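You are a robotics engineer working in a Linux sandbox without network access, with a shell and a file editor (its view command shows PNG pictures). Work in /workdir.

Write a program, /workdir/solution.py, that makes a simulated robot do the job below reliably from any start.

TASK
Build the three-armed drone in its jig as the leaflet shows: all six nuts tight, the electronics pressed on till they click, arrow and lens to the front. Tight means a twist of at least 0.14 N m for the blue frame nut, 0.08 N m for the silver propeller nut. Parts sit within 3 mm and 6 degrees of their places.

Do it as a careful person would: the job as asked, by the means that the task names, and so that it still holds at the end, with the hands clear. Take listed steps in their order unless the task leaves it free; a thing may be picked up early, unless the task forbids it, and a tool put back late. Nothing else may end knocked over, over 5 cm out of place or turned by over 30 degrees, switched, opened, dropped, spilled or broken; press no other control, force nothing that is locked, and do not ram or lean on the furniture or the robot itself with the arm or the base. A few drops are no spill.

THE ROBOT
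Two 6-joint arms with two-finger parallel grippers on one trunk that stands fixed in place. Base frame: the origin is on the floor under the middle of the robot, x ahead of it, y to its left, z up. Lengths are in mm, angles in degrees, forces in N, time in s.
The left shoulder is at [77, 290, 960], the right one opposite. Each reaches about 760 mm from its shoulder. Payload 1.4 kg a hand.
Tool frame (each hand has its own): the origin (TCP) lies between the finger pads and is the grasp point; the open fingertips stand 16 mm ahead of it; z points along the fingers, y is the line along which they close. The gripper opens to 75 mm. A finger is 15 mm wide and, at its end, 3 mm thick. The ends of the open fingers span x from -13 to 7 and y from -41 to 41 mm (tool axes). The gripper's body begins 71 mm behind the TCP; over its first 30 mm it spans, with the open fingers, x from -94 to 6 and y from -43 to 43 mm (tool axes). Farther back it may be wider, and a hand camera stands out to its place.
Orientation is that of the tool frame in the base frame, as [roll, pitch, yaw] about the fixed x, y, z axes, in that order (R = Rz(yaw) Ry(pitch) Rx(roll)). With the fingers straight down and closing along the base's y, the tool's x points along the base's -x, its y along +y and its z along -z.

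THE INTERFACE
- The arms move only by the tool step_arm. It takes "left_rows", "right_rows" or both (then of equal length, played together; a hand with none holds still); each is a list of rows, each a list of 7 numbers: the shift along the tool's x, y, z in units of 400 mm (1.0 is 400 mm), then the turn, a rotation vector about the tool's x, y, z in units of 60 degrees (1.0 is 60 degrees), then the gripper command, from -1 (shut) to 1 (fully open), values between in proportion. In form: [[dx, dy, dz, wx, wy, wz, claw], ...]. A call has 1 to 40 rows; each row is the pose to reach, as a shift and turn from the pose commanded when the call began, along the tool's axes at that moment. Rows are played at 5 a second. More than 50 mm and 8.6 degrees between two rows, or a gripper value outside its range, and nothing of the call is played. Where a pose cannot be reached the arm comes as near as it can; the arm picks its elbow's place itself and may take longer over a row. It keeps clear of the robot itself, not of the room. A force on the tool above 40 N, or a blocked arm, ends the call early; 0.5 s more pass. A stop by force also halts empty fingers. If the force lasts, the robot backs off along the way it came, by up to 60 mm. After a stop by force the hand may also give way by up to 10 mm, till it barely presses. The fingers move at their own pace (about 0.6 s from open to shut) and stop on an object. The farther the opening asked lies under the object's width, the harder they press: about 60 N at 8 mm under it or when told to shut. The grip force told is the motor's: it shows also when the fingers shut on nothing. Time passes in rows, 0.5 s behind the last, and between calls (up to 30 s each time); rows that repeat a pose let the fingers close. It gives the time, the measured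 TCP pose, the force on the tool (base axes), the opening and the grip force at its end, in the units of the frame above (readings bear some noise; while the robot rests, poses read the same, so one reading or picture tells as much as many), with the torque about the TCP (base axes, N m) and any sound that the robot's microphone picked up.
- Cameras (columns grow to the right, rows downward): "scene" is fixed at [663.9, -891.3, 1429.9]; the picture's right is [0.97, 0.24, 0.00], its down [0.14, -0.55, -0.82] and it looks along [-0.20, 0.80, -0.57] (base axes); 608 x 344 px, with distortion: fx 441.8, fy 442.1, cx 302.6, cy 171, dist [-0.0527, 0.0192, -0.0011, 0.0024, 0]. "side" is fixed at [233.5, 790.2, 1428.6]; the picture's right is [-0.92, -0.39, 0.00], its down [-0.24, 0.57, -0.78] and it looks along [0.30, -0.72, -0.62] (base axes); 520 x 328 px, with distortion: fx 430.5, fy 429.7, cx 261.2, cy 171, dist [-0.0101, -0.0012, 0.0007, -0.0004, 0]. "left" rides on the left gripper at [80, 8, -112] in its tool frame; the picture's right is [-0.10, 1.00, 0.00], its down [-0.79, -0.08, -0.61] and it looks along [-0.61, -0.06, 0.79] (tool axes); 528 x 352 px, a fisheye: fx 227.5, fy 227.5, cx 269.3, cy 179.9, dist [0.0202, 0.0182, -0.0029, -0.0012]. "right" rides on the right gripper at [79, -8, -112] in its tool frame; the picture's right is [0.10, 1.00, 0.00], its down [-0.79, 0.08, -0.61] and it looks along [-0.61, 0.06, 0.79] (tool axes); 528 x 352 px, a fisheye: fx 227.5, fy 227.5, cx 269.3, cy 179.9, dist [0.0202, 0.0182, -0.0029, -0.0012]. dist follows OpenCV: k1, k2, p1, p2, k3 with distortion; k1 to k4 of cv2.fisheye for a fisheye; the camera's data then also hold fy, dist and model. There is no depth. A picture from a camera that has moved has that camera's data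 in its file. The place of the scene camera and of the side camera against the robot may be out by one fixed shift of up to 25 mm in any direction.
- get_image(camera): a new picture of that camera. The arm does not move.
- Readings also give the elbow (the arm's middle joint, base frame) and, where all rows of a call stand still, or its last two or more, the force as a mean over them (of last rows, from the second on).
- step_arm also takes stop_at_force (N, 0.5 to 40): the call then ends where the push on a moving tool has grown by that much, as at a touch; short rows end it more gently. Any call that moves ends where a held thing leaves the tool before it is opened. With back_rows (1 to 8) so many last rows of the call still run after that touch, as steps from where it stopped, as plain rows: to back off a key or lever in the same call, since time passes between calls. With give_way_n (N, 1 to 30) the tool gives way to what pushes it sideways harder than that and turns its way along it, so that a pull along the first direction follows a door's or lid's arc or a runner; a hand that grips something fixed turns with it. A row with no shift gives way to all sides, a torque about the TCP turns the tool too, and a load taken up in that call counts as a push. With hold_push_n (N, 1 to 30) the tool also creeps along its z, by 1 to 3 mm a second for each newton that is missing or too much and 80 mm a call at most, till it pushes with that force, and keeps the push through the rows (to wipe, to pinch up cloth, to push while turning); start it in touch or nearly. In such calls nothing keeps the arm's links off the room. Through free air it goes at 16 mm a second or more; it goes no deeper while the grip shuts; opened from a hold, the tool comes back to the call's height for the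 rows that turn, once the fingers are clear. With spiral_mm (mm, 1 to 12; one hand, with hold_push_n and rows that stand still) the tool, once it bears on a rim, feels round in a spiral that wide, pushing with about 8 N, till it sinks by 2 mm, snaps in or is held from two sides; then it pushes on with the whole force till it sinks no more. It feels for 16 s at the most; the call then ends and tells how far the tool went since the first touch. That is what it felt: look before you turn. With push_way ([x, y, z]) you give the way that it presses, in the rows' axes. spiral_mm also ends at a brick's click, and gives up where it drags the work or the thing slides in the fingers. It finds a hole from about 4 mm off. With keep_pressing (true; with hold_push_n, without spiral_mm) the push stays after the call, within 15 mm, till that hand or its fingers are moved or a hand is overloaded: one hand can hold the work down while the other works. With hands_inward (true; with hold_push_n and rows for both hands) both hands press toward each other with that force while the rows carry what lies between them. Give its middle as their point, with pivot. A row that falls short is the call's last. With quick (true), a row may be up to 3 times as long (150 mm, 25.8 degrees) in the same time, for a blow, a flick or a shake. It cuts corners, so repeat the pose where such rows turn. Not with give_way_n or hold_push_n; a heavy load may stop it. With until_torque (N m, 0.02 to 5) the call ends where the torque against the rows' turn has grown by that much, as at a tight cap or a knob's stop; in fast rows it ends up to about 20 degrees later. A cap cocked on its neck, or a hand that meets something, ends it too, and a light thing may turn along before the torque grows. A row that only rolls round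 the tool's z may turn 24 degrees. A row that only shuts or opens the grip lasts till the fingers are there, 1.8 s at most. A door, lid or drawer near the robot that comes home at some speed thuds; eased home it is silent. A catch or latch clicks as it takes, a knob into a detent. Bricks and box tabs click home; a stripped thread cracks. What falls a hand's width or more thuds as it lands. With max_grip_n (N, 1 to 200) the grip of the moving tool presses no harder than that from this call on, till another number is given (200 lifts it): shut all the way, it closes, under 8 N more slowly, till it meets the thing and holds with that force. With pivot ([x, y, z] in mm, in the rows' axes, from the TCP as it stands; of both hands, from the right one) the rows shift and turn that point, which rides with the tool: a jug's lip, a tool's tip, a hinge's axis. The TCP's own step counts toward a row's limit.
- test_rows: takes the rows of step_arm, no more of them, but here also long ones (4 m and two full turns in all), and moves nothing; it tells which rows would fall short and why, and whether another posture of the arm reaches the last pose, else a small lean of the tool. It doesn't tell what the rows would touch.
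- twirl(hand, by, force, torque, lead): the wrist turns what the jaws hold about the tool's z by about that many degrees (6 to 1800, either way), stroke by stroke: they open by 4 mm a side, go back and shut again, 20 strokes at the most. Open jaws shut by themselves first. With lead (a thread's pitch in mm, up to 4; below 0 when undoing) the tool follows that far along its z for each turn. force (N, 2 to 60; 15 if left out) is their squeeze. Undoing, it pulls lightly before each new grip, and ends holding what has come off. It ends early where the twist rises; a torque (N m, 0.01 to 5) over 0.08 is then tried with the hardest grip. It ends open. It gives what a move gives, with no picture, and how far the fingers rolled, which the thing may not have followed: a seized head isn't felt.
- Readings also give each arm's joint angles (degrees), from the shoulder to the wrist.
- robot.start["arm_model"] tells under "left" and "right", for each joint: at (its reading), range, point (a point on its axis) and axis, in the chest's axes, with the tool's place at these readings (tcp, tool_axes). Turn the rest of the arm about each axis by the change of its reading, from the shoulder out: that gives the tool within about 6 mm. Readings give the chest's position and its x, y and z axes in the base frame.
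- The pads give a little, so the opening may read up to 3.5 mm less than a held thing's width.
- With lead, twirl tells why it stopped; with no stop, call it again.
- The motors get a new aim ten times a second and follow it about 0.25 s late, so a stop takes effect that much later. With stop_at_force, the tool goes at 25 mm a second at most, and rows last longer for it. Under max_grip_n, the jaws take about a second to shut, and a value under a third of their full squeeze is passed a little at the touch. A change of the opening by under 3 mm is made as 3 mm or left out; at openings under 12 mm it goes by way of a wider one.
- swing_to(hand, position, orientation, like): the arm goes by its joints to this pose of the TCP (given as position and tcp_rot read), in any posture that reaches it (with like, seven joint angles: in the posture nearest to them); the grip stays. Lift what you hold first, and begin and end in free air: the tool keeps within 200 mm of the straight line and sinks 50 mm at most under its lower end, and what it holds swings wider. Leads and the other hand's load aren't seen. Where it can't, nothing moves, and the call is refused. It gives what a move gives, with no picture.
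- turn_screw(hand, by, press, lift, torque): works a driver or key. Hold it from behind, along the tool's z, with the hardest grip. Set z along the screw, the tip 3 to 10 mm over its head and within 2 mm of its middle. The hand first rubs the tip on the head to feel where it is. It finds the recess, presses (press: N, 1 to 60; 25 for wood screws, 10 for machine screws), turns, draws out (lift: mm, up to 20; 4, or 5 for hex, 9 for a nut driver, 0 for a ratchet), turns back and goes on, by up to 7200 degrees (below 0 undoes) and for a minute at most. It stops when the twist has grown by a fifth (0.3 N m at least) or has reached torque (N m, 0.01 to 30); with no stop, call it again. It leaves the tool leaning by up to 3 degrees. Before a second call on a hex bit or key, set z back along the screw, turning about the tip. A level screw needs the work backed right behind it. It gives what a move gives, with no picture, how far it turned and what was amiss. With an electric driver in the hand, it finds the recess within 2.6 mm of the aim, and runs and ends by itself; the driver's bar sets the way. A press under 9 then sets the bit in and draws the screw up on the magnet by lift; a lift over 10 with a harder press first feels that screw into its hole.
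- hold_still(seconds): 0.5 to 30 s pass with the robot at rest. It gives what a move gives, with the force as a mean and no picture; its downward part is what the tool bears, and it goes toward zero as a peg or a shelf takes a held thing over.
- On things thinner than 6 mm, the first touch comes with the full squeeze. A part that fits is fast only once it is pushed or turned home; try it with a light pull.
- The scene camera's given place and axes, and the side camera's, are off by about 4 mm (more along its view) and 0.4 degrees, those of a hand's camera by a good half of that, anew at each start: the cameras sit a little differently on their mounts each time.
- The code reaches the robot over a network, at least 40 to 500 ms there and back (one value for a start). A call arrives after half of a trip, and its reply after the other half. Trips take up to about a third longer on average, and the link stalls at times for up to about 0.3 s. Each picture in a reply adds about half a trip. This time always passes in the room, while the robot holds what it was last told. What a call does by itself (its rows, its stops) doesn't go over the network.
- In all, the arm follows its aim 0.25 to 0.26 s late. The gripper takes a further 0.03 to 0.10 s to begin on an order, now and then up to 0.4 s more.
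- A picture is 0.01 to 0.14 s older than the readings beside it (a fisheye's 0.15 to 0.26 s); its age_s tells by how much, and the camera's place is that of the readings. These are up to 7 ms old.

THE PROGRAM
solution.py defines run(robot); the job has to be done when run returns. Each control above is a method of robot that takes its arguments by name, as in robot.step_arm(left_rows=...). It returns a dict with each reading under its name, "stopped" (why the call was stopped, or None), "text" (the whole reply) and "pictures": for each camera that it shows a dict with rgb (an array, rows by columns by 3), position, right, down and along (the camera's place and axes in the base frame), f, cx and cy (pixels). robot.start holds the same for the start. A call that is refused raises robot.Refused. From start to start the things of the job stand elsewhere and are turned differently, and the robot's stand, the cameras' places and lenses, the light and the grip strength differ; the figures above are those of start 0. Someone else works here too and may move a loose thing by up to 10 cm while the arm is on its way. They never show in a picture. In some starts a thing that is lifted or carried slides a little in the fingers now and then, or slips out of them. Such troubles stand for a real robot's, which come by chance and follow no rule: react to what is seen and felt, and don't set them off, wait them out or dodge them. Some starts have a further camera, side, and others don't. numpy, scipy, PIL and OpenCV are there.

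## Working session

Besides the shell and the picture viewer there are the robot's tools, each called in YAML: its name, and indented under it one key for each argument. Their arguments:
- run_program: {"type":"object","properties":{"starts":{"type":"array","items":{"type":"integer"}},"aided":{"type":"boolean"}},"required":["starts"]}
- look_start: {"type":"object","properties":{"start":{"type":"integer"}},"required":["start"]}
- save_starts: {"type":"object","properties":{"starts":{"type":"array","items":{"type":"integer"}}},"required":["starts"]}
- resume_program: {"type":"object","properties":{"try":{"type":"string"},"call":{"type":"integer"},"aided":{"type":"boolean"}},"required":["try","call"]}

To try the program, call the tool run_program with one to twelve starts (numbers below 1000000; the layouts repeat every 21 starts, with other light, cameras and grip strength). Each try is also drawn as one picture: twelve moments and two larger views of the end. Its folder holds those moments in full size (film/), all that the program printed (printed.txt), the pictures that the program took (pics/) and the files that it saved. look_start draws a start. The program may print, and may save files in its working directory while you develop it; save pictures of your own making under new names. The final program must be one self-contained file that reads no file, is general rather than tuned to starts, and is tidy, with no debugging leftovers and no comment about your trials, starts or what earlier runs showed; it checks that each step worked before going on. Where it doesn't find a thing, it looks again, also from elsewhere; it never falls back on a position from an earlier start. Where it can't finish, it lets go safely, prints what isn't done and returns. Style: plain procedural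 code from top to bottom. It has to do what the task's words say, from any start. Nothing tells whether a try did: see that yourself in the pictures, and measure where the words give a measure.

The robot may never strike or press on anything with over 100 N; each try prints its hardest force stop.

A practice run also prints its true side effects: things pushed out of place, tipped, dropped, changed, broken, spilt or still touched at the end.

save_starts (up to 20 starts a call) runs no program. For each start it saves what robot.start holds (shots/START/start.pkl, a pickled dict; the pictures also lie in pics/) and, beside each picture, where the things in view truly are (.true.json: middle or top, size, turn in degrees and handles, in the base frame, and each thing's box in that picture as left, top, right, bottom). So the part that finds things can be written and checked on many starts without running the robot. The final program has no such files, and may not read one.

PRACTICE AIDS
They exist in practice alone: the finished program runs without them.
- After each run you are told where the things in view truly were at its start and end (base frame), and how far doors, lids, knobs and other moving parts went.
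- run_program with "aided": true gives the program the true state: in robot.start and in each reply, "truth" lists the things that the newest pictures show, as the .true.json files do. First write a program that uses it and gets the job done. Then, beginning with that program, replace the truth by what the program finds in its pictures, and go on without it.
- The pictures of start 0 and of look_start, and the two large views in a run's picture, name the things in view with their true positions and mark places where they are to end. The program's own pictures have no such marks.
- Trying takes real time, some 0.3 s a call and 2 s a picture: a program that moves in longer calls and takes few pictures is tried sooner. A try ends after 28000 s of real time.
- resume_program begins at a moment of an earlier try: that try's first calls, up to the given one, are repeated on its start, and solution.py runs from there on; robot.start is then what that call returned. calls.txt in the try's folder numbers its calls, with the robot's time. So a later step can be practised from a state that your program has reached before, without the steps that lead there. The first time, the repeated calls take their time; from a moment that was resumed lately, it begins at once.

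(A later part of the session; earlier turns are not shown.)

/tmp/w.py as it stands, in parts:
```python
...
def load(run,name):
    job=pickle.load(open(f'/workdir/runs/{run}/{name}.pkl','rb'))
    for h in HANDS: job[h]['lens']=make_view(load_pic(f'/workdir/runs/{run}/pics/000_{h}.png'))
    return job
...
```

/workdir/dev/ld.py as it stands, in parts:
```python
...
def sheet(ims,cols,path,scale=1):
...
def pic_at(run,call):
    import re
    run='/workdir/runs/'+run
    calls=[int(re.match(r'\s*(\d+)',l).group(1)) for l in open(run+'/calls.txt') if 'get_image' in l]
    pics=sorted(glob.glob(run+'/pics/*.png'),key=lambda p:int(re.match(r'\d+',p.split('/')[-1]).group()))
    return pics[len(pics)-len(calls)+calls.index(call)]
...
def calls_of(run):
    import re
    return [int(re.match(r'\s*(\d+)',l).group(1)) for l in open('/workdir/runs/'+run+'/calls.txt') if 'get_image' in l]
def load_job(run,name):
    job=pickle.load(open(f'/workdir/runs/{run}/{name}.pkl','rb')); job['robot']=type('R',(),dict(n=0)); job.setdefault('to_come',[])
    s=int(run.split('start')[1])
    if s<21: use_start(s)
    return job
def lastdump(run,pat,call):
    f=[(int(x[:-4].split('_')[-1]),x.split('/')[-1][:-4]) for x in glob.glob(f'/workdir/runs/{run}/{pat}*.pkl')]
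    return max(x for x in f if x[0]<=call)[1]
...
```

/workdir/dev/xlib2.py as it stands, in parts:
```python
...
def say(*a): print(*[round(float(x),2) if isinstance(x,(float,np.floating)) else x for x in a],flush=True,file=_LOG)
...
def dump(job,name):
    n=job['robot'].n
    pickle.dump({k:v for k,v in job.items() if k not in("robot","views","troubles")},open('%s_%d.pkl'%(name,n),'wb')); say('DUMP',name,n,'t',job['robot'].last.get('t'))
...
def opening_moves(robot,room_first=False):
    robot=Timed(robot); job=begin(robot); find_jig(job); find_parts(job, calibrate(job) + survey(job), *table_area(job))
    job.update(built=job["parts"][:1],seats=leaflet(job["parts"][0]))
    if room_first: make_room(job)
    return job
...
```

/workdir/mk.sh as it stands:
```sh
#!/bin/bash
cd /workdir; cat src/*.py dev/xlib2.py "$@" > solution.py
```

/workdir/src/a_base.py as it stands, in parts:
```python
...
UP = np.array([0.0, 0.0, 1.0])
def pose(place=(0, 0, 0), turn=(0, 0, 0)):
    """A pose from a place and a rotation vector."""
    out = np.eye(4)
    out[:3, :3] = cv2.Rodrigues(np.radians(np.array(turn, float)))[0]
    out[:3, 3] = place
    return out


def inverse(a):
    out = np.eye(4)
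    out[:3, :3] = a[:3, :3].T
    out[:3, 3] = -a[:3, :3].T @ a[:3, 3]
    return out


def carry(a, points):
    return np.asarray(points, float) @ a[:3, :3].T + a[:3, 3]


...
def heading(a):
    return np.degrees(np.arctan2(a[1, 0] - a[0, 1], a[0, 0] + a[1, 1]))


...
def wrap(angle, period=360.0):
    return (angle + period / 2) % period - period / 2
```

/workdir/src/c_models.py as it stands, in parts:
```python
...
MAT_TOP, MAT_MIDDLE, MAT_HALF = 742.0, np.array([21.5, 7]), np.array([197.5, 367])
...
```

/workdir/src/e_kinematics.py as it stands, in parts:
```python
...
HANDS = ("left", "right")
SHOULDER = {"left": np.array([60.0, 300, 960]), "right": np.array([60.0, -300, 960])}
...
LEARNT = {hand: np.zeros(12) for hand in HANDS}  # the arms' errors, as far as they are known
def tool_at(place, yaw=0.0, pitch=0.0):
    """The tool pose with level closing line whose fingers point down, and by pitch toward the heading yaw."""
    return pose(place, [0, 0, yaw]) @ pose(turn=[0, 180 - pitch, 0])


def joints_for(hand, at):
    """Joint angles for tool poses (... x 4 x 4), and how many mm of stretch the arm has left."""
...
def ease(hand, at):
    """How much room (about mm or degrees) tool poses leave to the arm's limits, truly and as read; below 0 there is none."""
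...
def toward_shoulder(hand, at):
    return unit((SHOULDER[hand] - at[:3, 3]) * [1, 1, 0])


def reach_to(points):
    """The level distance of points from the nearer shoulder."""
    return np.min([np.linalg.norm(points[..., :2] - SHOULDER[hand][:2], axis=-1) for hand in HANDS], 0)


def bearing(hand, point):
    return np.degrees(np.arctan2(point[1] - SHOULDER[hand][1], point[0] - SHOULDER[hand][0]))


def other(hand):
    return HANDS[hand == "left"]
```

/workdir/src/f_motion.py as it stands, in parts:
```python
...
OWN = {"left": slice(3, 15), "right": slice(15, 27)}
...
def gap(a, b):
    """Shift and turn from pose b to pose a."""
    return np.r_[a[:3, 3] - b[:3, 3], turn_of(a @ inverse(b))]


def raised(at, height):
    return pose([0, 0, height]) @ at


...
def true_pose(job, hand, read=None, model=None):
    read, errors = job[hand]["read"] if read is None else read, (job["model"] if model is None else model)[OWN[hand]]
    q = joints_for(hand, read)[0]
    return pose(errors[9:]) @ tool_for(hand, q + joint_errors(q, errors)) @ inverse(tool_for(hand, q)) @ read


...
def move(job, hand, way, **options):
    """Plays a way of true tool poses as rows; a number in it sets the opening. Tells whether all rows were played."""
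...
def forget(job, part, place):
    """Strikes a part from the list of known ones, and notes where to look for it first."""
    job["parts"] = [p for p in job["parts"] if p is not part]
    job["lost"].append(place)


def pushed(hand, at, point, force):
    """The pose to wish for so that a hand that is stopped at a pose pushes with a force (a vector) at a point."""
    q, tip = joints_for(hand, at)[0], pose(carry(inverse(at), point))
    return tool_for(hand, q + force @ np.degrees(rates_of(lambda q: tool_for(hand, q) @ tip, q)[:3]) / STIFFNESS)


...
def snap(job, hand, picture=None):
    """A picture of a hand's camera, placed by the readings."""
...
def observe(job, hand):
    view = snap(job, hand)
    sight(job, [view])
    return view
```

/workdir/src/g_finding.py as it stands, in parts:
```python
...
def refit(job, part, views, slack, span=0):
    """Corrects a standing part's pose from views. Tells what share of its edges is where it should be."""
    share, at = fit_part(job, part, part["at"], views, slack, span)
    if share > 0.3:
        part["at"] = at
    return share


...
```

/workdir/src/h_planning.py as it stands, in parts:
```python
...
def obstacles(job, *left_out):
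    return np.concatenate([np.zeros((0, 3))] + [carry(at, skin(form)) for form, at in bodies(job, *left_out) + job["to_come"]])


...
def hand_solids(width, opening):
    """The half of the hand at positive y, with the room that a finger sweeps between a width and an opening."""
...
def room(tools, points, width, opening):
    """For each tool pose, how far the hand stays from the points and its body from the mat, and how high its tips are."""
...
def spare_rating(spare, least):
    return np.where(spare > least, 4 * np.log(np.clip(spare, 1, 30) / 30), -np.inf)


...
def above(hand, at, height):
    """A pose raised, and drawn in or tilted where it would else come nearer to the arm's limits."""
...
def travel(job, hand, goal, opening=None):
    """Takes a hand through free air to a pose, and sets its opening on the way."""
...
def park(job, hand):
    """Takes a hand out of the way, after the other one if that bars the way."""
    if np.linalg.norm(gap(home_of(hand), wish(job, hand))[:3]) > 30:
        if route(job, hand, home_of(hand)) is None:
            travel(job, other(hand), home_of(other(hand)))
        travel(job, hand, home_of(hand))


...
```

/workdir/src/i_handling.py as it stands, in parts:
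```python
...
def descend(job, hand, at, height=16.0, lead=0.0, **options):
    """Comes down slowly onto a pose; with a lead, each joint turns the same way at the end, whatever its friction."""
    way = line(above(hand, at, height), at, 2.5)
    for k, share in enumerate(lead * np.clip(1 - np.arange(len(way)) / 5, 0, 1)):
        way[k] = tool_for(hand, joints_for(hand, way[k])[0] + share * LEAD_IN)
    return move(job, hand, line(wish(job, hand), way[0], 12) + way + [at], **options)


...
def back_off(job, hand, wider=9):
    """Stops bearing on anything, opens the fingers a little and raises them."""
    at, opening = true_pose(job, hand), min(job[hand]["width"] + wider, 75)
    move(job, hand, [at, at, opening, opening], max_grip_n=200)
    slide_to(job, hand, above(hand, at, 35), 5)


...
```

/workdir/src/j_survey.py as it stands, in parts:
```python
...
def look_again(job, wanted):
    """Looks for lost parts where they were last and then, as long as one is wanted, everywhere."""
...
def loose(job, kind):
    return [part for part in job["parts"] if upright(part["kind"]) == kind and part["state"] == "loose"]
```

```bash
cd /workdir; for s in 38 39; do echo == $s; grep -E "DRAG|down|dragged|RESULT|NO WAY|Error|DUMP|line " runs/047_start$s/log.txt | cut -c1-170; done
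```

```text
== 38
DUMP open 42 t 89.1
DRAG right [-42, 90, 51] 1.0 [748.38 -11.94 741.09] 68.32 12.69
  down 46 0.8 [ 1.53  1.14 -0.85 -0.29 -0.2   0.12] [-0.59 -1.61 -1.79  1.57  3.13  0.29]
  dragged [-0.3   2.72 -3.99 -0.08  0.07 -0.11] [1.2 1.5 0.5]
RESULT propeller [0.57 0.99 1.8 ] 68.55 745.95
DRAG right [-36, 90, 51] 2.0 [748.35 -12.57 741.1 ] 68.55 8.83
  down 57 0.75 [ 0.39  1.24 -2.34 -0.21 -0.2   0.07] [-0.7  -1.04 -1.78  2.13  3.92  0.06]
  dragged [ 1.37  2.7  -4.13 -0.17  0.    0.05] [2.2 2.6 0.7]
RESULT propeller [1.62 0.9  1.45] 69.31 746.75
NO WAY (0,)
NO WAY (0,)
== 39
DUMP open 43 t 89.8
DRAG left [30, -90, 53] 1.0 [799.38 247.31 741.45] 152.2 20.11
  down 47 0.87 [ 1.11 -0.18 -0.83  0.1  -0.24 -0.03] [-0.19  0.29 -0.3   2.32 -0.47  0.04]
  dragged [-0.83 -2.21 -3.08 -0.18  0.45  0.07] [ 2.7 -0.3  0.1]
RESULT propeller [ 0.05 -1.68  0.2 ] 151.39 741.22
DRAG left [30, -90, 53] 2.0 [799.25 245.92 741.36] 151.39 19.99
  down 58 0.88 [ 1.05 -0.21 -0.75  0.2  -0.25  0.24] [ 1.1   3.81 -0.79  1.75 -0.79  0.25]
  dragged [ 0.17 -1.4  -4.12 -0.1  -0.06  0.05] [ 2.3 -1.2  1.6]
RESULT propeller [ 2.81 -2.1   0.74] 151.66 745.0
NO WAY (0,)
NO WAY (0,)
```

```bash
cd /workdir; cat dev/pv.py; cat > /tmp/a.py <<'E'
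exec(open('/workdir/dev/ld.py').read())
ims=[]
for s,C in ((38,(48,50,59,61)),(39,(48,50,59,61))):
    A=calls_of('047_start%d'%s); print([c for c in A if c>42])
    for c in C:
        c=max(a for a in A if a<=c); im=cv2.imread(pic_at('047_start%d'%s,c))[:,:,::-1]; ims.append(im[70:200,200:350])
sheet(ims,4,'/tmp/a.png',2.6)
E
python /tmp/a.py
```

```text
# usage: pv.py run firstcall lastcall [crop]  -> /tmp/pv.png : the program's pictures between two calls
import sys,glob,re,cv2,numpy as np
run='/workdir/runs/'+sys.argv[1]; a,b=int(sys.argv[2]),int(sys.argv[3]); crop=len(sys.argv)>4
calls=[int(re.match(r'\s*(\d+)',l).group(1)) for l in open(run+'/calls.txt') if 'get_image' in l]
pics=sorted(glob.glob(run+'/pics/*.png'),key=lambda p:int(re.match(r'\d+',p.split('/')[-1]).group()))
pics=pics[len(pics)-len(calls):] if len(pics)>=len(calls) else pics; calls=calls[len(calls)-len(pics):]
ims=[]
for c,p in zip(calls,pics):
    if a<=c<=b:
        im=cv2.imread(p)
        if crop: im=cv2.resize(im[100:270,170:370],None,fx=2,fy=2,interpolation=cv2.INTER_CUBIC)
        cv2.putText(im,str(c),(3,16),0,0.6,(0,255,255),2); ims.append(im)
if len(ims)>12: ims=[ims[int(i)] for i in np.linspace(0,len(ims)-1,12)]
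cols=4 if crop else 3; H=max(i.shape[0] for i in ims);W=max(i.shape[1] for i in ims); cols=min(cols,len(ims))
out=np.zeros(((len(ims)+cols-1)//cols*H,cols*W,3),np.uint8)
for k,i in enumerate(ims): out[k//cols*H:k//cols*H+i.shape[0],k%cols*W:k%cols*W+i.shape[1]]=i
cv2.imwrite('/tmp/pv.png',out); print(len(ims))
[45, 47, 49, 53, 56, 58, 60, 64]
[43, 46, 48, 50, 54, 57, 59, 61, 65]
```

View /tmp/a.png

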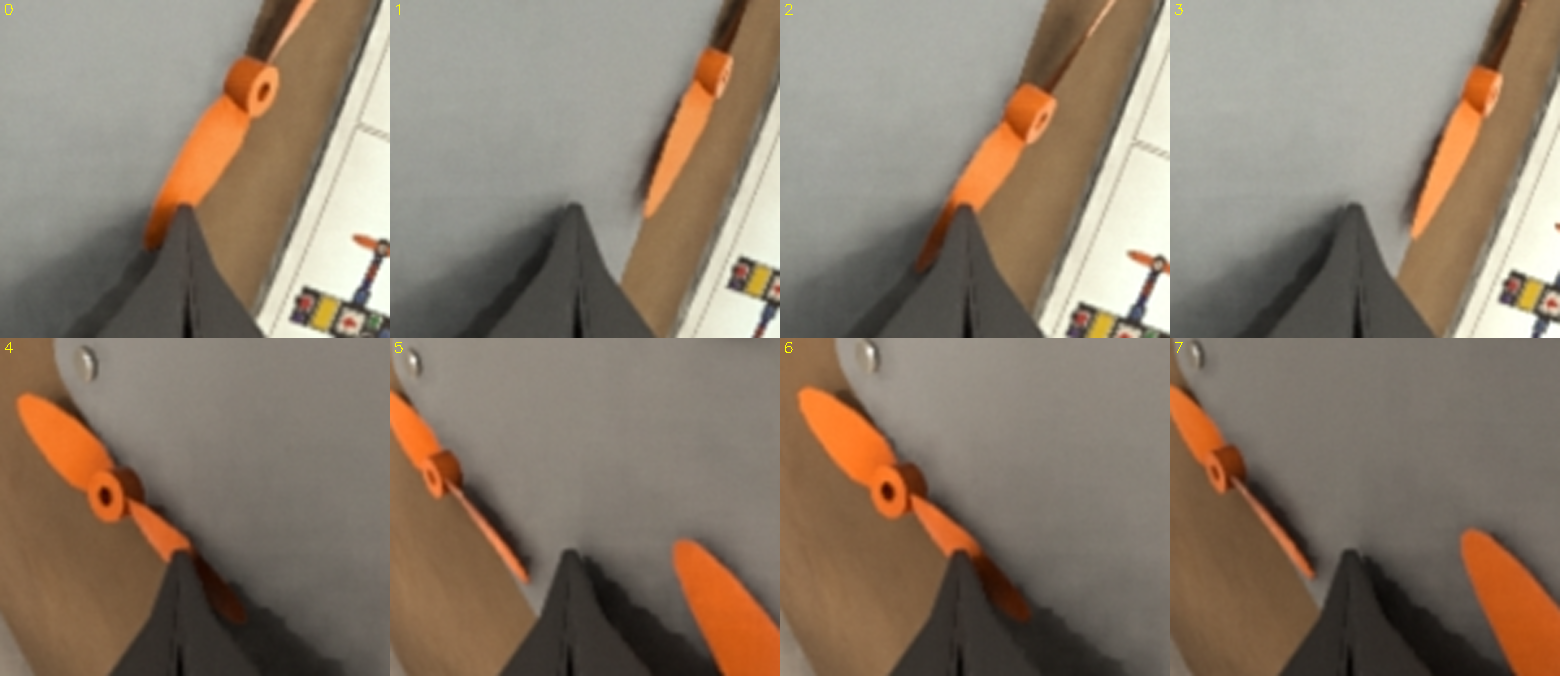

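```bash
cd /workdir; grep -h "^TIME" runs/046_start{10,11,7,15}/log.txt | cut -c1-220; cat > /tmp/a.py <<'E'
exec(open('/workdir/dev/ld.py').read())
for roll in (0,15,30,45,60,75,90,105):
    for op in (22,):
        best=None
        for pitch in np.arange(45,66,1.0):
            t=tool_at([0,0,0],0,pitch)@pose(turn=roll*UP)@pose([-1,0,-15])
            s=hand_solids(0,op); c=np.concatenate([x['v'] for x in s]); c=np.r_[c,c*[1,-1,1]]; P=carry(t,c); tip=P[c[:,2]>10,2].min(); body=P[c[:,2]<-40,2].min()-tip
            if body>1.5:
                r=max(r for r in range(600,800) if ease('left',pose([60+r,300,742-tip])@t)>3)
                best=(pitch,r,round(body,1),round(np.degrees(np.arcsin(t[2,1]))))
        print(roll,op,best)
E
python /tmp/a.py; grep -h -A4 -E "PLAN propeller (left|right) \S+ False \(([3-9]|[12][0-9])," runs/0[34]*/log.txt | grep -c PLAN;  for f in runs/0[34]*/log.txt; do awk -v f=$f '/^PLAN propeller (left|right) [^ ]+ False \(([3-9]|[12][0-9]),/{p=1; s=f" "$6$7$8$9" ->"$10$11; next} p&&/^take/{s=s" from "$(NF-2)" "$(NF-1)} p&&/  width/{s=s" w"$2} p&&/SETBACK/{print s" SETBACK"; p=0} p&&/  found propeller/{print s" found "$3" "$5" "$6" "$7; p=0}' $f; done | sed 's/runs.//; s/.log.txt//'
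```

```text
TIME 3304.6 cpu 160.02 sim 2561.9 {'step_arm': (741, 2638), 'get_image': (336, 392), 'swing_to': (30, 53)}
TIME 3275.64 cpu 155.64 sim 2485.7 {'step_arm': (782, 2568), 'get_image': (384, 431), 'swing_to': (29, 52)}
TIME 3358.71 cpu 151.73 sim 2462.0 {'step_arm': (850, 2747), 'get_image': (340, 346), 'swing_to': (35, 47)}
TIME 5194.06 cpu 220.29 sim 3687.3 {'step_arm': (1125, 4194), 'get_image': (565, 651), 'swing_to': (43, 56)}
0 22 (np.float64(55.0), 715, np.float64(1.6), 0)
15 22 (np.float64(55.0), 716, np.float64(1.7), 12)
30 22 (np.float64(56.0), 721, np.float64(4.2), 24)
45 22 (np.float64(60.0), 735, np.float64(3.2), 38)
60 22 (np.float64(65.0), 748, np.float64(1.8), 52)
75 22 (np.float64(63.0), 748, np.float64(2.1), 59)
90 22 (np.float64(56.0), 739, np.float64(2.3), 56)
105 22 None
32
037_start18 (5,0,52,2.5) ->[471.02131.71] from [800.14 248.68 w0.0 SETBACK
037_start18 (5,15,54,2.5) ->[398.03568.59] from [801.91 262.1 w0.0 SETBACK
037_start5 (4,0,48,2.5) ->[336.22180.48] from [704.11 -40.89 w0.0 SETBACK
037_start5 (4,165,50,2.5) ->[336.22180.48] from [705.89 -37.52 w0.0 SETBACK
037_start9 (5,0,43,2.5) ->[354.64-69.56] from [691.94 22.68 w0.0 SETBACK
037_start9 (5,0,46,2.5) ->[354.64-69.56] from [703.28 21.04 w0.0 SETBACK
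037_start9 (4,165,46,2.5) ->[354.64-69.56] from [716.59 37.99 w0.0 SETBACK
039_start18 (5,180,52,2.5) ->[285.32625.4 from [798.92 246.88 w0.7 found 0.33 [298.16 630.26 742.7
039_start5 (4,0,50,2.5) ->[336.86180.71] from [694.72 -22.03 w0.0 found 0.48 [699.61 -14.49 741.32]
039_start5 (4,0,50,2.5) ->[336.86180.71] from [697.89 -16.2 w0.0 found 0.5 [700.1 -13.88 741.28]
039_start5 (4,0,50,2.5) ->[336.86180.71] from -15.89 742.8 w0.0 found 0.55 [705.42 -1.63 741.14]
039_start5 (4,0,50,2.5) ->[416.59159.6 from [704.49 -4.25 w0.0 found 0.48 [706.78 -0.05 741.2
039_start5 (4,0,50,2.5) ->[416.59159.6 from [706.56 -2.77 w0.0 found 0.49 [707.38 0.49 741.39]
039_start5 (4,0,50,2.5) ->[416.59159.6 from [706.25 -2.25 w0.0 found 0.54 [714.24 9.96 741.24]
039_start5 (4,-15,50,2.5) ->[416.59159.6 from [715.83 7.77 w0.0 found 0.58 [711.08 20.66 742.11]
039_start6 (5,195,50,2.5) ->[415.61139.42] from [703.72 54.37 w0.0 found 0.64 [707.78 54.53 741.54]
039_start6 (5,195,50,2.5) ->[415.61139.42] from [708.48 54.23 w0.0 found 0.65 [711.12 54.77 741.67]
039_start6 (5,195,50,2.5) ->[414.37159.2 from [711.56 54.56 w0.0 found 0.63 [730.88 50.34 741.96]
039_start6 (5,195,50,2.5) ->[415.61139.42] from [731.08 50.28 w0.0 found 0.56 [724.23 39.9 741.85]
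039_start6 (5,180,50,2.5) ->[415.61139.42] from [721.76 39.17 w0.0 found 0.68 [723.6 32.37 741.74]
039_start6 (5,195,50,2.5) ->[415.61139.42] from [724.01 32.07 w0.9 found 0.64 [726.7 33.18 741.89]
039_start6 (5,180,52,2.5) ->[415.8198.92] from [726.26 33.71 w0.0 found 0.7 [435.04 186.38 742.27]
043_start18 (7,180,52,2.5) ->[397.69568.77] from 250.7 740.8 w0.3 found 0.31 [401.84 559.76 743.42]
043_start6 (3,195,50,2.5) ->[415.38178.87] from [703.58 53.34 w0.0 found 0.8 [705.67 57.09 741.42]
043_start6 (5,195,50,2.5) ->[415.38178.87] from [706.41 57.77 w0.0 found 0.8 [710.15 59.14 741.28]
043_start6 (3,180,50,2.5) ->[335.1339.6 from [712.23 59.01 w0.0 found 0.67 [335.59 37.9 744.04]
046_start27 (7,180,50,2.5) ->[413.46139.61] from [705.13 53.65 w0.0 found 0.61 [417.34 141.34 742.58]
046_start38 (22,0,54,2.5) ->[404.7171.21] from [748.63 -13.35 w0.0 found 0.66 [762.35 11.97 742.29]
046_start38 (4,0,50,2.5) ->[404.7171.21] from -129.5 741.4 w0.3 found 0.32 [409.15 161.66 742.03]
046_start39 (19,180,52,2.5) ->[341.33653.75] from 249.81 740.1 w0.0 found 0.67 [783.52 159.57 742.02]
046_start39 (25,180,50,2.5) ->[398.49568.53] from [782.5 156.69 w0.0 found 0.7 [797.27 157.86 741.89]
046_start39 (15,-15,54,2.5) ->[440.93526.13] from [797.62 161.89 w0.6 found 0.68 [438.5 509.12 742.63]
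```

```bash
cd /workdir; cat > dev/x48.py <<'E'

def drag_try(job,rolls,force,xs,beyond,height,opening=0):
    for part in sorted(loose(job,'propeller'),key=lambda p:-reach_to(p['at'][:3,3])):
        best=(-np.inf,)
        points=obstacles(job,part)
        for hand in HANDS:
            inward=toward_shoulder(hand,part['at'])
            for x in xs:
                spots=carry(part['at'],[x,0,0])+np.arange(-beyond,32,4)[:,None]*inward
                for roll,pitch in itertools.product(rolls,range(50,68,1)):
                    tip=tool_at(0*UP,bearing(hand,spots[0]),pitch)@pose(turn=roll*UP)
                    low=min((carry(tip,[7,y,15]) for y in (-2.5,2.5)),key=lambda p:p[2]) if roll else carry(tip,[7,0,15])
                    tip=pose(height*UP-low)@tip
                    tools=np.array([pose([*s[:2],MAT_TOP])@tip for s in spots])
                    rating=spare_rating(ease(hand,tools).min(),3)-abs(abs(x)-30)/4-pitch/10
                    if rating>best[0] and room(raised(tools[::3],2),points+2*UP,0,0)[0].min()>0.5: best=(rating,hand,tools,x,roll,pitch)
        if len(best)>1: break
    else: say('NO WAY',rolls); return
    _,hand,tools,*how=best
    say('DRAG',hand,how,force,beyond,part['at'][:3,3],heading(part['at']),ease(hand,tools[0]),reach_to(part['at'][:3,3]))
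    park(job,other(hand)); travel(job,hand,above(hand,tools[0],45),0); descend(job,hand,above(hand,tools[0],18),14)
    view,before=observe(job,hand),part['at']
    share=refit(job,part,[view],[6,6,0.3,2,2,5],14)
    tools=pose((gap(part['at'],before)+gap(true_pose(job,hand),view['tool']))[:3]*[1,1,0])@tools
    descend(job,hand,raised(tools[0],-6),26)
    say('  down',job['robot'].n,share,gap(true_pose(job,hand),tools[0]),gap(part['at'],before)); snap(job,hand)
    move(job,hand,[pushed(hand,t,carry(t,[1,0,15]),-force*UP) for t in [tools[0],tools[0],*tools]])
    say('  dragged',gap(true_pose(job,hand),tools[-1]),job[hand]['force']); snap(job,hand)
    back_off(job,hand,0); place=part['at'][:3,3]; forget(job,part,place); look_again(job,lambda:False)
    new=min(loose(job,'propeller'),key=lambda p:np.linalg.norm(p['at'][:3,3]-place))
    say('RESULT',new['kind'],new['at'][:3,3]-place,heading(new['at']),reach_to(new['at'][:3,3]))
def run(robot):
    try:
        job=opening_moves(robot); dump(job,'open')
        B=(-42,-36,-30,30,36,42)
        drag_try(job,(0,),1.0,B,0,3)
        drag_try(job,(55,-55,62,-62,70,-70),0.7,(0,),1,7)
        drag_try(job,(55,-55,62,-62,70,-70),0.7,(0,),14,4)
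        drag_try(job,(0,),0.7,(0,),1,7)
        drag_try(job,(0,),2.5,B,0,3)
        for hand in HANDS: park(job,hand)
    except Exception:
        say(__import__('traceback').format_exc())
E
./mk.sh dev/x48.py
```

```text
(no output)
```

run_program:
  starts: [38,39,27]
  aided: true

```text
start 38: the program ran to its end; ended at 217 s after 98 calls; force stops 0; side effects: none; picture: runs/048_start38/film.png
truly, at the start (base frame, mm): motor arm middle [375.0, -192.0, 764.0], turned -97.0 degrees; orange propeller middle [736.0, -125.0, 746.0], turned 179.0 degrees; motor arm middle [444.0, -150.0, 764.0], turned -85.0 degrees; orange propeller middle [619.0, -250.0, 746.0], turned -121.0 degrees; motor arm middle [541.0, -218.0, 764.0], turned -96.0 degrees; orange propeller middle [747.0, -12.0, 746.0], turned 68.0 degrees; upper frame plate middle [498.0, 390.0, 765.0], turned 133.0 degrees; blue frame nut middle [386.0, 240.0, 748.0], turned -110.0 degrees; blue frame nut middle [475.0, 182.0, 748.0], turned -77.0 degrees; blue frame nut middle [457.0, 227.0, 748.0], turned -169.0 degrees; silver propeller nut middle [587.0, -17.0, 751.0], turned -65.0 degrees; silver propeller nut middle [511.0, -89.0, 751.0], turned -83.0 degrees; silver propeller nut middle [644.0, 9.0, 751.0], turned -55.0 degrees; flight controller middle [594.0, -86.0, 749.0], turned -170.0 degrees; flight battery middle [646.0, 290.0, 751.0], turned -120.0 degrees; nose camera middle [384.0, 74.0, 752.0], turned 117.0 degrees
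truly, at the end (base frame, mm): motor arm middle [375.0, -192.0, 764.0], turned -97.0 degrees; orange propeller middle [671.0, -143.0, 746.0], turned 174.0 degrees; motor arm middle [443.0, -150.0, 764.0], turned -86.0 degrees; orange propeller middle [619.0, -250.0, 746.0], turned -121.0 degrees; motor arm middle [541.0, -218.0, 764.0], turned -96.0 degrees; orange propeller middle [747.0, -12.0, 746.0], turned 68.0 degrees; upper frame plate middle [498.0, 390.0, 765.0], turned 133.0 degrees; blue frame nut middle [386.0, 240.0, 748.0], turned -110.0 degrees; blue frame nut middle [475.0, 182.0, 748.0], turned -77.0 degrees; blue frame nut middle [457.0, 227.0, 748.0], turned -169.0 degrees; silver propeller nut middle [587.0, -17.0, 751.0], turned -65.0 degrees; silver propeller nut middle [511.0, -89.0, 751.0], turned -83.0 degrees; silver propeller nut middle [644.0, 9.0, 751.0], turned -55.0 degrees; flight controller middle [594.0, -86.0, 749.0], turned -170.0 degrees; flight battery middle [646.0, 290.0, 751.0], turned -120.0 degrees; nose camera middle [384.0, 74.0, 752.0], turned 117.0 degrees

start 39: the program ran to its end; ended at 217 s after 99 calls; force stops 0; side effects: none; picture: runs/048_start39/film.png
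truly, at the start (base frame, mm): motor arm middle [461.0, 86.0, 764.0], turned -32.0 degrees; orange propeller middle [659.0, 272.0, 746.0], turned -41.0 degrees; motor arm middle [557.0, 104.0, 764.0], turned -46.0 degrees; orange propeller middle [802.0, 248.0, 746.0], turned 152.0 degrees; motor arm middle [629.0, 195.0, 764.0], turned -18.0 degrees; orange propeller middle [705.0, 93.0, 746.0], turned -143.0 degrees; upper frame plate middle [122.0, 518.0, 760.0], turned 151.0 degrees; blue frame nut middle [246.0, 357.0, 748.0], turned -16.0 degrees; blue frame nut middle [331.0, 184.0, 748.0], turned -59.0 degrees; blue frame nut middle [266.0, 279.0, 748.0], turned -71.0 degrees; silver propeller nut middle [473.0, 435.0, 751.0], turned -40.0 degrees; silver propeller nut middle [551.0, 366.0, 751.0], turned -48.0 degrees; silver propeller nut middle [565.0, 451.0, 751.0], turned -25.0 degrees; flight controller middle [295.0, 337.0, 749.0], turned 148.0 degrees; flight battery middle [340.0, 524.0, 751.0], turned 53.0 degrees; nose camera middle [353.0, 232.0, 752.0], turned 73.0 degrees
truly, at the end (base frame, mm): motor arm middle [461.0, 86.0, 764.0], turned -32.0 degrees; orange propeller middle [659.0, 272.0, 746.0], turned -41.0 degrees; motor arm middle [557.0, 104.0, 764.0], turned -46.0 degrees; orange propeller middle [802.0, 248.0, 746.0], turned 152.0 degrees; motor arm middle [629.0, 195.0, 764.0], turned -18.0 degrees; orange propeller middle [628.0, 121.0, 746.0], turned -157.0 degrees; upper frame plate middle [122.0, 518.0, 760.0], turned 151.0 degrees; blue frame nut middle [246.0, 357.0, 748.0], turned -16.0 degrees; blue frame nut middle [331.0, 184.0, 748.0], turned -59.0 degrees; blue frame nut middle [266.0, 279.0, 748.0], turned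 -71.0 degrees; silver propeller nut middle [473.0, 435.0, 751.0], turned -40.0 degrees; silver propeller nut middle [551.0, 366.0, 751.0], turned -48.0 degrees; silver propeller nut middle [565.0, 451.0, 751.0], turned -25.0 degrees; flight controller middle [295.0, 337.0, 749.0], turned 148.0 degrees; flight battery middle [340.0, 524.0, 751.0], turned 53.0 degrees; nose camera middle [353.0, 232.0, 752.0], turned 73.0 degrees

start 27: the program ran to its end; ended at 189 s after 98 calls; force stops 0; side effects: none; picture: runs/048_start27/film.png
truly, at the start (base frame, mm): motor arm middle [341.0, -222.0, 764.0], turned -93.0 degrees; orange propeller middle [525.0, -308.0, 746.0], turned 94.0 degrees; motor arm middle [420.0, -147.0, 764.0], turned -90.0 degrees; orange propeller middle [712.0, -122.0, 744.0], turned -86.0 degrees; motor arm middle [464.0, -212.0, 764.0], turned -91.0 degrees; orange propeller middle [704.0, 54.0, 744.0], turned 125.0 degrees; upper frame plate middle [423.0, 366.0, 761.0], turned -176.0 degrees; blue frame nut middle [419.0, 111.0, 748.0], turned -88.0 degrees; blue frame nut middle [352.0, 124.0, 748.0], turned 79.0 degrees; blue frame nut middle [385.0, 74.0, 748.0], turned -15.0 degrees; silver propeller nut middle [524.0, -69.0, 751.0], turned -155.0 degrees; silver propeller nut middle [591.0, -123.0, 751.0], turned 15.0 degrees; silver propeller nut middle [622.0, -88.0, 751.0], turned -82.0 degrees; flight controller middle [569.0, 318.0, 749.0], turned 132.0 degrees; flight battery middle [574.0, 255.0, 751.0], turned -173.0 degrees; nose camera middle [547.0, 125.0, 752.0], turned 35.0 degrees
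truly, at the end (base frame, mm): motor arm middle [341.0, -222.0, 764.0], turned -93.0 degrees; orange propeller middle [525.0, -308.0, 746.0], turned 94.0 degrees; motor arm middle [420.0, -147.0, 764.0], turned -90.0 degrees; orange propeller middle [709.0, -126.0, 744.0], turned -89.0 degrees; motor arm middle [464.0, -212.0, 764.0], turned -91.0 degrees; orange propeller middle [704.0, 54.0, 744.0], turned 125.0 degrees; upper frame plate middle [423.0, 366.0, 761.0], turned -176.0 degrees; blue frame nut middle [419.0, 111.0, 748.0], turned -88.0 degrees; blue frame nut middle [352.0, 124.0, 748.0], turned 79.0 degrees; blue frame nut middle [385.0, 74.0, 748.0], turned -15.0 degrees; silver propeller nut middle [524.0, -69.0, 751.0], turned -155.0 degrees; silver propeller nut middle [591.0, -123.0, 751.0], turned 15.0 degrees; silver propeller nut middle [622.0, -88.0, 751.0], turned -82.0 degrees; flight controller middle [569.0, 318.0, 749.0], turned 132.0 degrees; flight battery middle [574.0, 255.0, 751.0], turned -173.0 degrees; nose camera middle [547.0, 125.0, 752.0], turned 35.0 degrees
```

```bash
cd /workdir; for s in 38 39 27; do echo == $s; grep -E "DRAG|  down|RESULT|NO WAY|Error|line " runs/048_start$s/log.txt | cut -c1-130; done
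```

```text
== 38
DRAG right [-30, 0, 50] 1.0 0 [ 734.7  -126.06  742.27] -1.39 31.17 696.76
  down 46 0.81 [ 1.49  1.78 -0.99 -0.01 -0.22 -0.06] [-8.14 -3.45 -0.17 -0.31  0.79  0.1 ]
RESULT propeller [4.9  2.47 0.13] -1.78 693.38
DRAG right [0, 70, 53] 0.7 1 [ 731.46 -127.04  742.22] -1.78 30.28 693.38
  down 57 0.88 [ 0.5   0.42 -1.52 -0.3  -0.19  0.38] [-0.58  1.31 -0.19  0.01  0.46 -0.14]
RESULT propeller [-24.88  -4.26  -0.08] -0.67 668.0
DRAG right [0, 62, 50] 0.7 14 [ 706.   -129.99  741.95] -0.67 30.55 668.0
  down 68 0.86 [ 2.24  1.26 -0.38 -0.06 -0.4  -0.  ] [-1.56 -1.16 -0.27 -0.41  1.41 -0.22]
RESULT propeller [-28.8  -10.67  -0.09] -0.04 635.64
DRAG right [0, 0, 50] 0.7 1 [ 675.64 -141.81  741.59] -0.04 62.56 635.64
  down 79 0.83 [ 0.12  0.89 -0.42  0.13 -0.34  0.09] [-1.78 -1.33 -0.21 -0.04  0.48  0.09]
RESULT propeller [-0.92  1.48  0.4 ] 0.19 633.05
DRAG right [-30, 0, 50] 2.5 0 [ 672.93 -141.66  741.78] 0.19 73.63 633.05
  down 90 0.84 [ 2.15 -1.09 -0.78  0.1  -0.24 -0.13] [-1.82  0.01 -0.05 -0.13 -0.24 -0.46]
RESULT propeller [ 0.02 -2.93 -0.42] 173.85 630.58
== 39
DRAG left [30, 0, 50] 1.0 0 [704.43  92.44 741.64] -141.39 36.96 677.03
  down 47 0.73 [ 0.95 -0.66 -0.   -0.18 -0.32 -0.03] [-0.8  -1.98 -0.28 -3.02 -0.68 -1.24]
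RESULT propeller [ 0.19  1.2  -0.53] 35.29 676.68
DRAG left [0, 55, 50] 0.7 1 [703.81  91.67 740.83] 35.29 30.92 676.68
  down 58 0.82 [ 0.99 -0.36 -0.27 -0.5  -0.21 -0.05] [-1.02 -2.39 -0.04 -0.57 -1.    1.22]
RESULT propeller [-21.3   10.55   0.13] 46.11 652.93
DRAG left [0, -55, 50] 0.7 14 [681.49  99.83 740.92] 46.11 41.52 652.93
  down 69 0.88 [ 0.87 -0.56 -1.79  0.15 -0.19  0.16] [ 0.79  0.51 -0.13 -1.38 -0.24 -0.97]
RESULT propeller [-29.26  10.64   0.76] 34.13 622.42
DRAG left [0, 0, 50] 0.7 1 [653.02 110.98 741.55] 34.13 74.57 622.42
  down 80 0.81 [ 0.82 -0.3   0.24 -0.21 -0.24  0.35] [-0.15  2.64 -0.33 -1.83  0.05 -0.74]
RESULT propeller [-26.4    6.87   0.37] 23.88 594.24
DRAG left [-30, 0, 50] 2.5 0 [626.47 120.49 741.58] 23.88 69.09 594.24
  down 91 0.77 [ 1.18  0.13 -0.91 -0.05 -0.32 -0.03] [-3.18 -0.29 -0.26 -1.1   0.97 -1.53]
RESULT propeller [3.69 0.11 0.3 ] 24.19 594.78
== 27
DRAG right [-30, 0, 53] 1.0 0 [ 708.83 -124.23  742.37] 94.54 31.76 672.22
  down 46 0.51 [-0.91  0.05 -3.53  0.11  0.18  0.2 ] [-7.73 -0.57 -0.06  0.46 -0.26  0.39]
RESULT propeller [ 8.22  1.39 -0.74] 93.5 672.91
DRAG right [0, 70, 50] 0.7 1 [ 709.33 -123.41  741.57] 93.5 32.01 672.91
  down 57 0.78 [-1.3   2.57 -3.11 -0.08  0.02  0.36] [-2.01 -0.46 -0.17  1.08  0.75  1.34]
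RESULT propeller [-0.56 -0.35 -0.04] 94.74 670.21
DRAG right [0, -70, 53] 0.7 14 [ 706.75 -124.22  741.36] 94.74 30.6 670.21
  down 68 0.82 [ 0.81 -1.18 -1.92  0.22 -0.05 -0.14] [-0.43 -1.14 -0.07 -0.93  0.53 -0.86]
RESULT propeller [ 0.78 -4.21  0.65] 90.83 669.17
DRAG right [0, 0, 53] 0.7 1 [ 707.1  -129.58  741.94] 90.83 29.3 669.17
  down 79 0.62 [ 0.08  1.32 -0.94  0.12 -0.02  0.26] [-3.58 -0.74 -0.28  3.62 -2.72  9.98]
RESULT propeller [3.67 1.53 0.06] 91.5 669.46
DRAG right [-30, 0, 51] 2.5 0 [ 707.2  -128.79  741.72] 91.5 29.27 669.46
  down 90 0.63 [-0.33  1.1  -0.58  0.02  0.13  0.05] [-3.37 -2.7  -0.43 -2.15  0.62 -4.78]
RESULT propeller [3.04 3.12 0.52] 90.81 669.25
```

```bash
cd /workdir; cat > /tmp/a.py <<'E'
exec(open('/workdir/dev/ld.py').read())
for run in ('048_start38','048_start39','048_start27'):
    job=load_job(run,lastdump(run,'open',999)); LEARNT.update({h:job['model'][OWN[h]] for h in HANDS})
    part=max(loose(job,'propeller'),key=lambda p:reach_to(p['at'][:3,3])); points=obstacles(job,part)
    print(run,part['at'][:3,3],reach_to(part['at'][:3,3]),{h:LEARNT[h][9:] for h in HANDS}, carry(inverse(job['jig']),part['at'][:3,3])-[*MAT_MIDDLE,0])
    for hand in HANDS:
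        R=[]
        for roll in range(-85,86,5):
          for pitch in range(55,72):
            for yaw in (-12,-6,0,6,12):
                s=part['at'][:3,3]
                tip=tool_at(0*UP,bearing(hand,s)+yaw,pitch)@pose(turn=roll*UP)
                low=min((carry(tip,[7,y,15]) for y in (-2.5,2.5)),key=lambda p:p[2])
                t=pose(s+7*UP-low)@tip; e=ease(hand,t)
                if e>-5:
                    free=room(t[None],points[:0],0,0)[0][0]
                    if free>0: R.append((round(float(e),1),roll,pitch,yaw,round(float(free),1),round(float(room(t[None],points,0,0)[0][0]),1),round(float(joints_for(hand,t)[1]),1)))
        R.sort(reverse=True); print(hand,R[:4],[r for r in R if r[5]>0][:3])
E
python /tmp/a.py
```

```text
048_start38 [748.22 -11.41 741.07] 746.2766690553398 {'left': array([ 0.59, -0.14,  1.  ]), 'right': array([ 6.99, -0.02,  1.14])} [201.4  -92.4   -1.93]
left [(-0.4, 80, 61, -12, 0.3, -6.3, -0.4), (-0.4, -80, 61, 12, 0.3, -14.0, -0.4), (-1.7, 60, 64, -12, 0.2, -0.4, -1.7), (-1.7, -60, 64, 12, 0.2, -4.1, -1.7)] [(-3.5, 60, 63, -12, 1.0, 0.9, -3.5), (-3.7, 65, 62, -12, 1.0, 0.5, -3.7)]
right [(8.6, 80, 61, -12, 0.3, 0.3, 8.6), (8.6, -80, 61, 12, 0.3, -8.9, 8.6), (7.4, 60, 64, -12, 0.2, -1.7, 7.4), (7.4, -60, 64, 12, 0.2, 0.2, 7.4)] [(8.6, 80, 61, -12, 0.3, 0.3, 8.6), (7.4, -60, 64, 12, 0.2, 0.2, 7.4), (7.2, -65, 63, 12, 0.2, 0.2, 7.2)]
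048_start39 [800.73 247.55 741.15] 742.5886372209209 {'left': array([-0.99,  0.76,  1.61]), 'right': array([7.66, 1.79, 2.69])} [ 193.92 -324.15   -1.85]
left [(11.0, 75, 62, -12, 0.0, -9.4, 12.3), (11.0, -75, 62, 12, 0.0, -0.3, 12.3), (11.0, -80, 61, 12, 0.4, 0.4, 12.2), (10.9, 80, 61, -12, 0.4, -14.8, 12.2)] [(11.0, -80, 61, 12, 0.4, 0.4, 12.2), (9.8, 60, 64, -12, 0.2, 0.2, 11.0), (9.5, 65, 63, -12, 0.3, 0.3, 10.8)]
right [] []
048_start27 [701.08  54.12 741.96] 686.6183370375188 {'left': array([-7.54, -2.88,  1.94]), 'right': array([-10.58,   1.  ,   0.65])} [204.7   23.97  -1.04]
left [(56.9, 55, 63, -12, 0.3, -14.9, 63.1), (56.6, 60, 64, -6, 0.6, -12.2, 64.1), (56.3, 60, 63, -6, 1.4, -12.6, 62.3), (55.0, 55, 63, -6, 0.3, -12.3, 61.0)] [(36.8, -60, 64, -12, 0.6, 0.6, 43.7), (35.8, -70, 63, -12, 0.1, 0.1, 42.8), (35.6, -80, 62, -12, 0.1, 0.1, 42.6)]
right [(15.4, -80, 62, 12, 0.1, -17.4, 24.1), (15.1, 80, 62, -12, 0.1, -13.4, 24.1), (13.9, -70, 63, 12, 0.1, -16.3, 22.6), (13.8, -75, 62, 12, 0.4, -16.5, 22.5)] [(3.1, 75, 61, 0, 1.2, 0.1, 12.4), (2.7, 80, 60, 0, 1.4, 0.2, 12.0), (1.2, 75, 60, 0, 2.0, 2.0, 10.5)]
```

```bash
cd /workdir; cat dev/lay.py | cut -c1-220 | head -40; ls shots | tr '\n' ' '; ls /tmp/*.pkl dev/*.pkl 2>/dev/null | tr '\n' ' '
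```

```text
def layout(s):
    f=glob.glob(f'/workdir/runs/034_start{s}/seat0_*.pkl')
    if f:
        job=pickle.load(open(f[0],'rb'))
    else:
        parts,jig=pickle.load(open(f'/tmp/found{s}.pkl','rb')); job=dict(clutter=np.zeros((0,3)),lost=[]); set_jig(job,jig)
        job['parts']+=[p for p in parts if p['kind']!='lower plate']
    job.update(built=job['parts'][:1],seats=leaflet(job['parts'][0])); return job
def radius(p): return min(np.linalg.norm((p['at'][:3,3]-SHOULDER[h])[:2]) for h in HANDS)
def draw(job,txt=''):
    im=np.full((480,800,3),128,np.uint8); jig=job['jig']
    P=lambda p:np.int32(np.c_[400-p[:,1]*0.8,660-p[:,0]*0.8])
    cv2.polylines(im,[P(carry(jig,np.c_[rect(*np.c_[MAT_MIDDLE-MAT_HALF,MAT_MIDDLE+MAT_HALF].ravel()),np.zeros(4)]))],True,(90,90,90),1)
    for form,at in bodies(job):
        for so in form['solids']: cv2.fillConvexPoly(im,cv2.convexHull(P(carry(at,so['v']))),so['colour'].tolist() if form is not SHAPES['propeller nut'] else (255,255,255))
    for h in HANDS:
        for r,c in((620,(0,255,0)),(690,(255,255,0)),(750,(255,0,0))): cv2.circle(im,tuple(P(SHOULDER[h][None])[0].tolist()),int(r*0.8),c,1)
    cv2.putText(im,txt,(30,460),0,1,(255,255,255),2); return im
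0 1 10 11 12 13 14 15 16 17 18 19 2 3 4 5 6 7 8 9 /tmp/SS.pkl /tmp/cal0.pkl /tmp/cal1.pkl /tmp/cal13.pkl /tmp/cal16.pkl /tmp/cal17.pkl /tmp/cal18.pkl /tmp/cal19.pkl /tmp/cal2.pkl /tmp/cal4.pkl /tmp/cal5.pkl /tmp/cal8.pkl /tmp/cal9.pkl /tmp/found0.pkl /tmp/found1.pkl /tmp/found13.pkl /tmp/found16.pkl /tmp/found17.pkl /tmp/found18.pkl /tmp/found19.pkl /tmp/found2.pkl /tmp/found4.pkl /tmp/found5.pkl /tmp/found8.pkl /tmp/found9.pkl /tmp/j11.pkl /tmp/j13.pkl /tmp/j15.pkl /tmp/j16.pkl /tmp/j17.pkl /tmp/j18.pkl /tmp/j19.pkl /tmp/j3.pkl /tmp/j4.pkl /tmp/j5.pkl /tmp/j9.pkl dev/SS.pkl dev/ba.pkl dev/cal0.pkl dev/near.pkl dev/nut_on.pkl dev/plate0.pkl dev/survey_cal.pkl dev/turned.pkl 
```

```bash
cd /workdir; cat > /tmp/a.py <<'E'
exec(open('/workdir/dev/ld.py').read())
S=pickle.load(open('/workdir/dev/SS.pkl','rb'))
for s in range(20):
    T={}
    for f in glob.glob(f'/workdir/shots/{s}/pics/*.true.json')+glob.glob(f'/workdir/shots/{s}/*.true.json'):
        d=json.load(open(f)); d=d if isinstance(d,list) else d.get('things',d)
        for t in d: T[(t['name'],tuple(t['centre']))]=t
    out=[]
    for (n,c),t in T.items():
        r=reach_to(np.array(c))
        if r>655 or c[0]<215:
            h=min(HANDS,key=lambda h:np.linalg.norm((np.array(c)-SHOULDER[h])[:2]))
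            out.append('%s r%d x%d z%d'%(n.split()[-1],r,c[0],c[2])+(' skew%d'%wrap(t['yaw']-bearing(h,c),180) if 'orange' in n else ''))
    print(s,len(T),'; '.join(out))
E
python /tmp/a.py
```

```text
0 16 
1 16 nut r676 x668 z751
2 16 propeller r659 x687 z746 skew28
3 16 controller r695 x688 z749
4 16 propeller r682 x742 z744 skew14
5 16 propeller r695 x698 z746 skew-54
6 16 propeller r675 x712 z744 skew78; propeller r689 x704 z744 skew-34
7 16 
8 16 propeller r687 x698 z746 skew-31; nut r224 x181 z748
9 16 propeller r689 x690 z746 skew-79; battery r657 x717 z750
10 16 propeller r671 x730 z744 skew55
11 16 battery r689 x687 z751
12 16 nut r656 x668 z751
13 16 controller r689 x699 z749
14 16 camera r687 x705 z750
15 16 propeller r663 x722 z744 skew4; nut r682 x688 z751
16 16 nut r687 x681 z751; battery r675 x698 z751
17 16 propeller r698 x736 z746 skew-15; propeller r744 x747 z746 skew45
18 16 propeller r743 x802 z746 skew-23; propeller r677 x705 z746 skew54; plate r226 x122 z760
19 16 nut r680 x682 z751; nut r655 x667 z751
```

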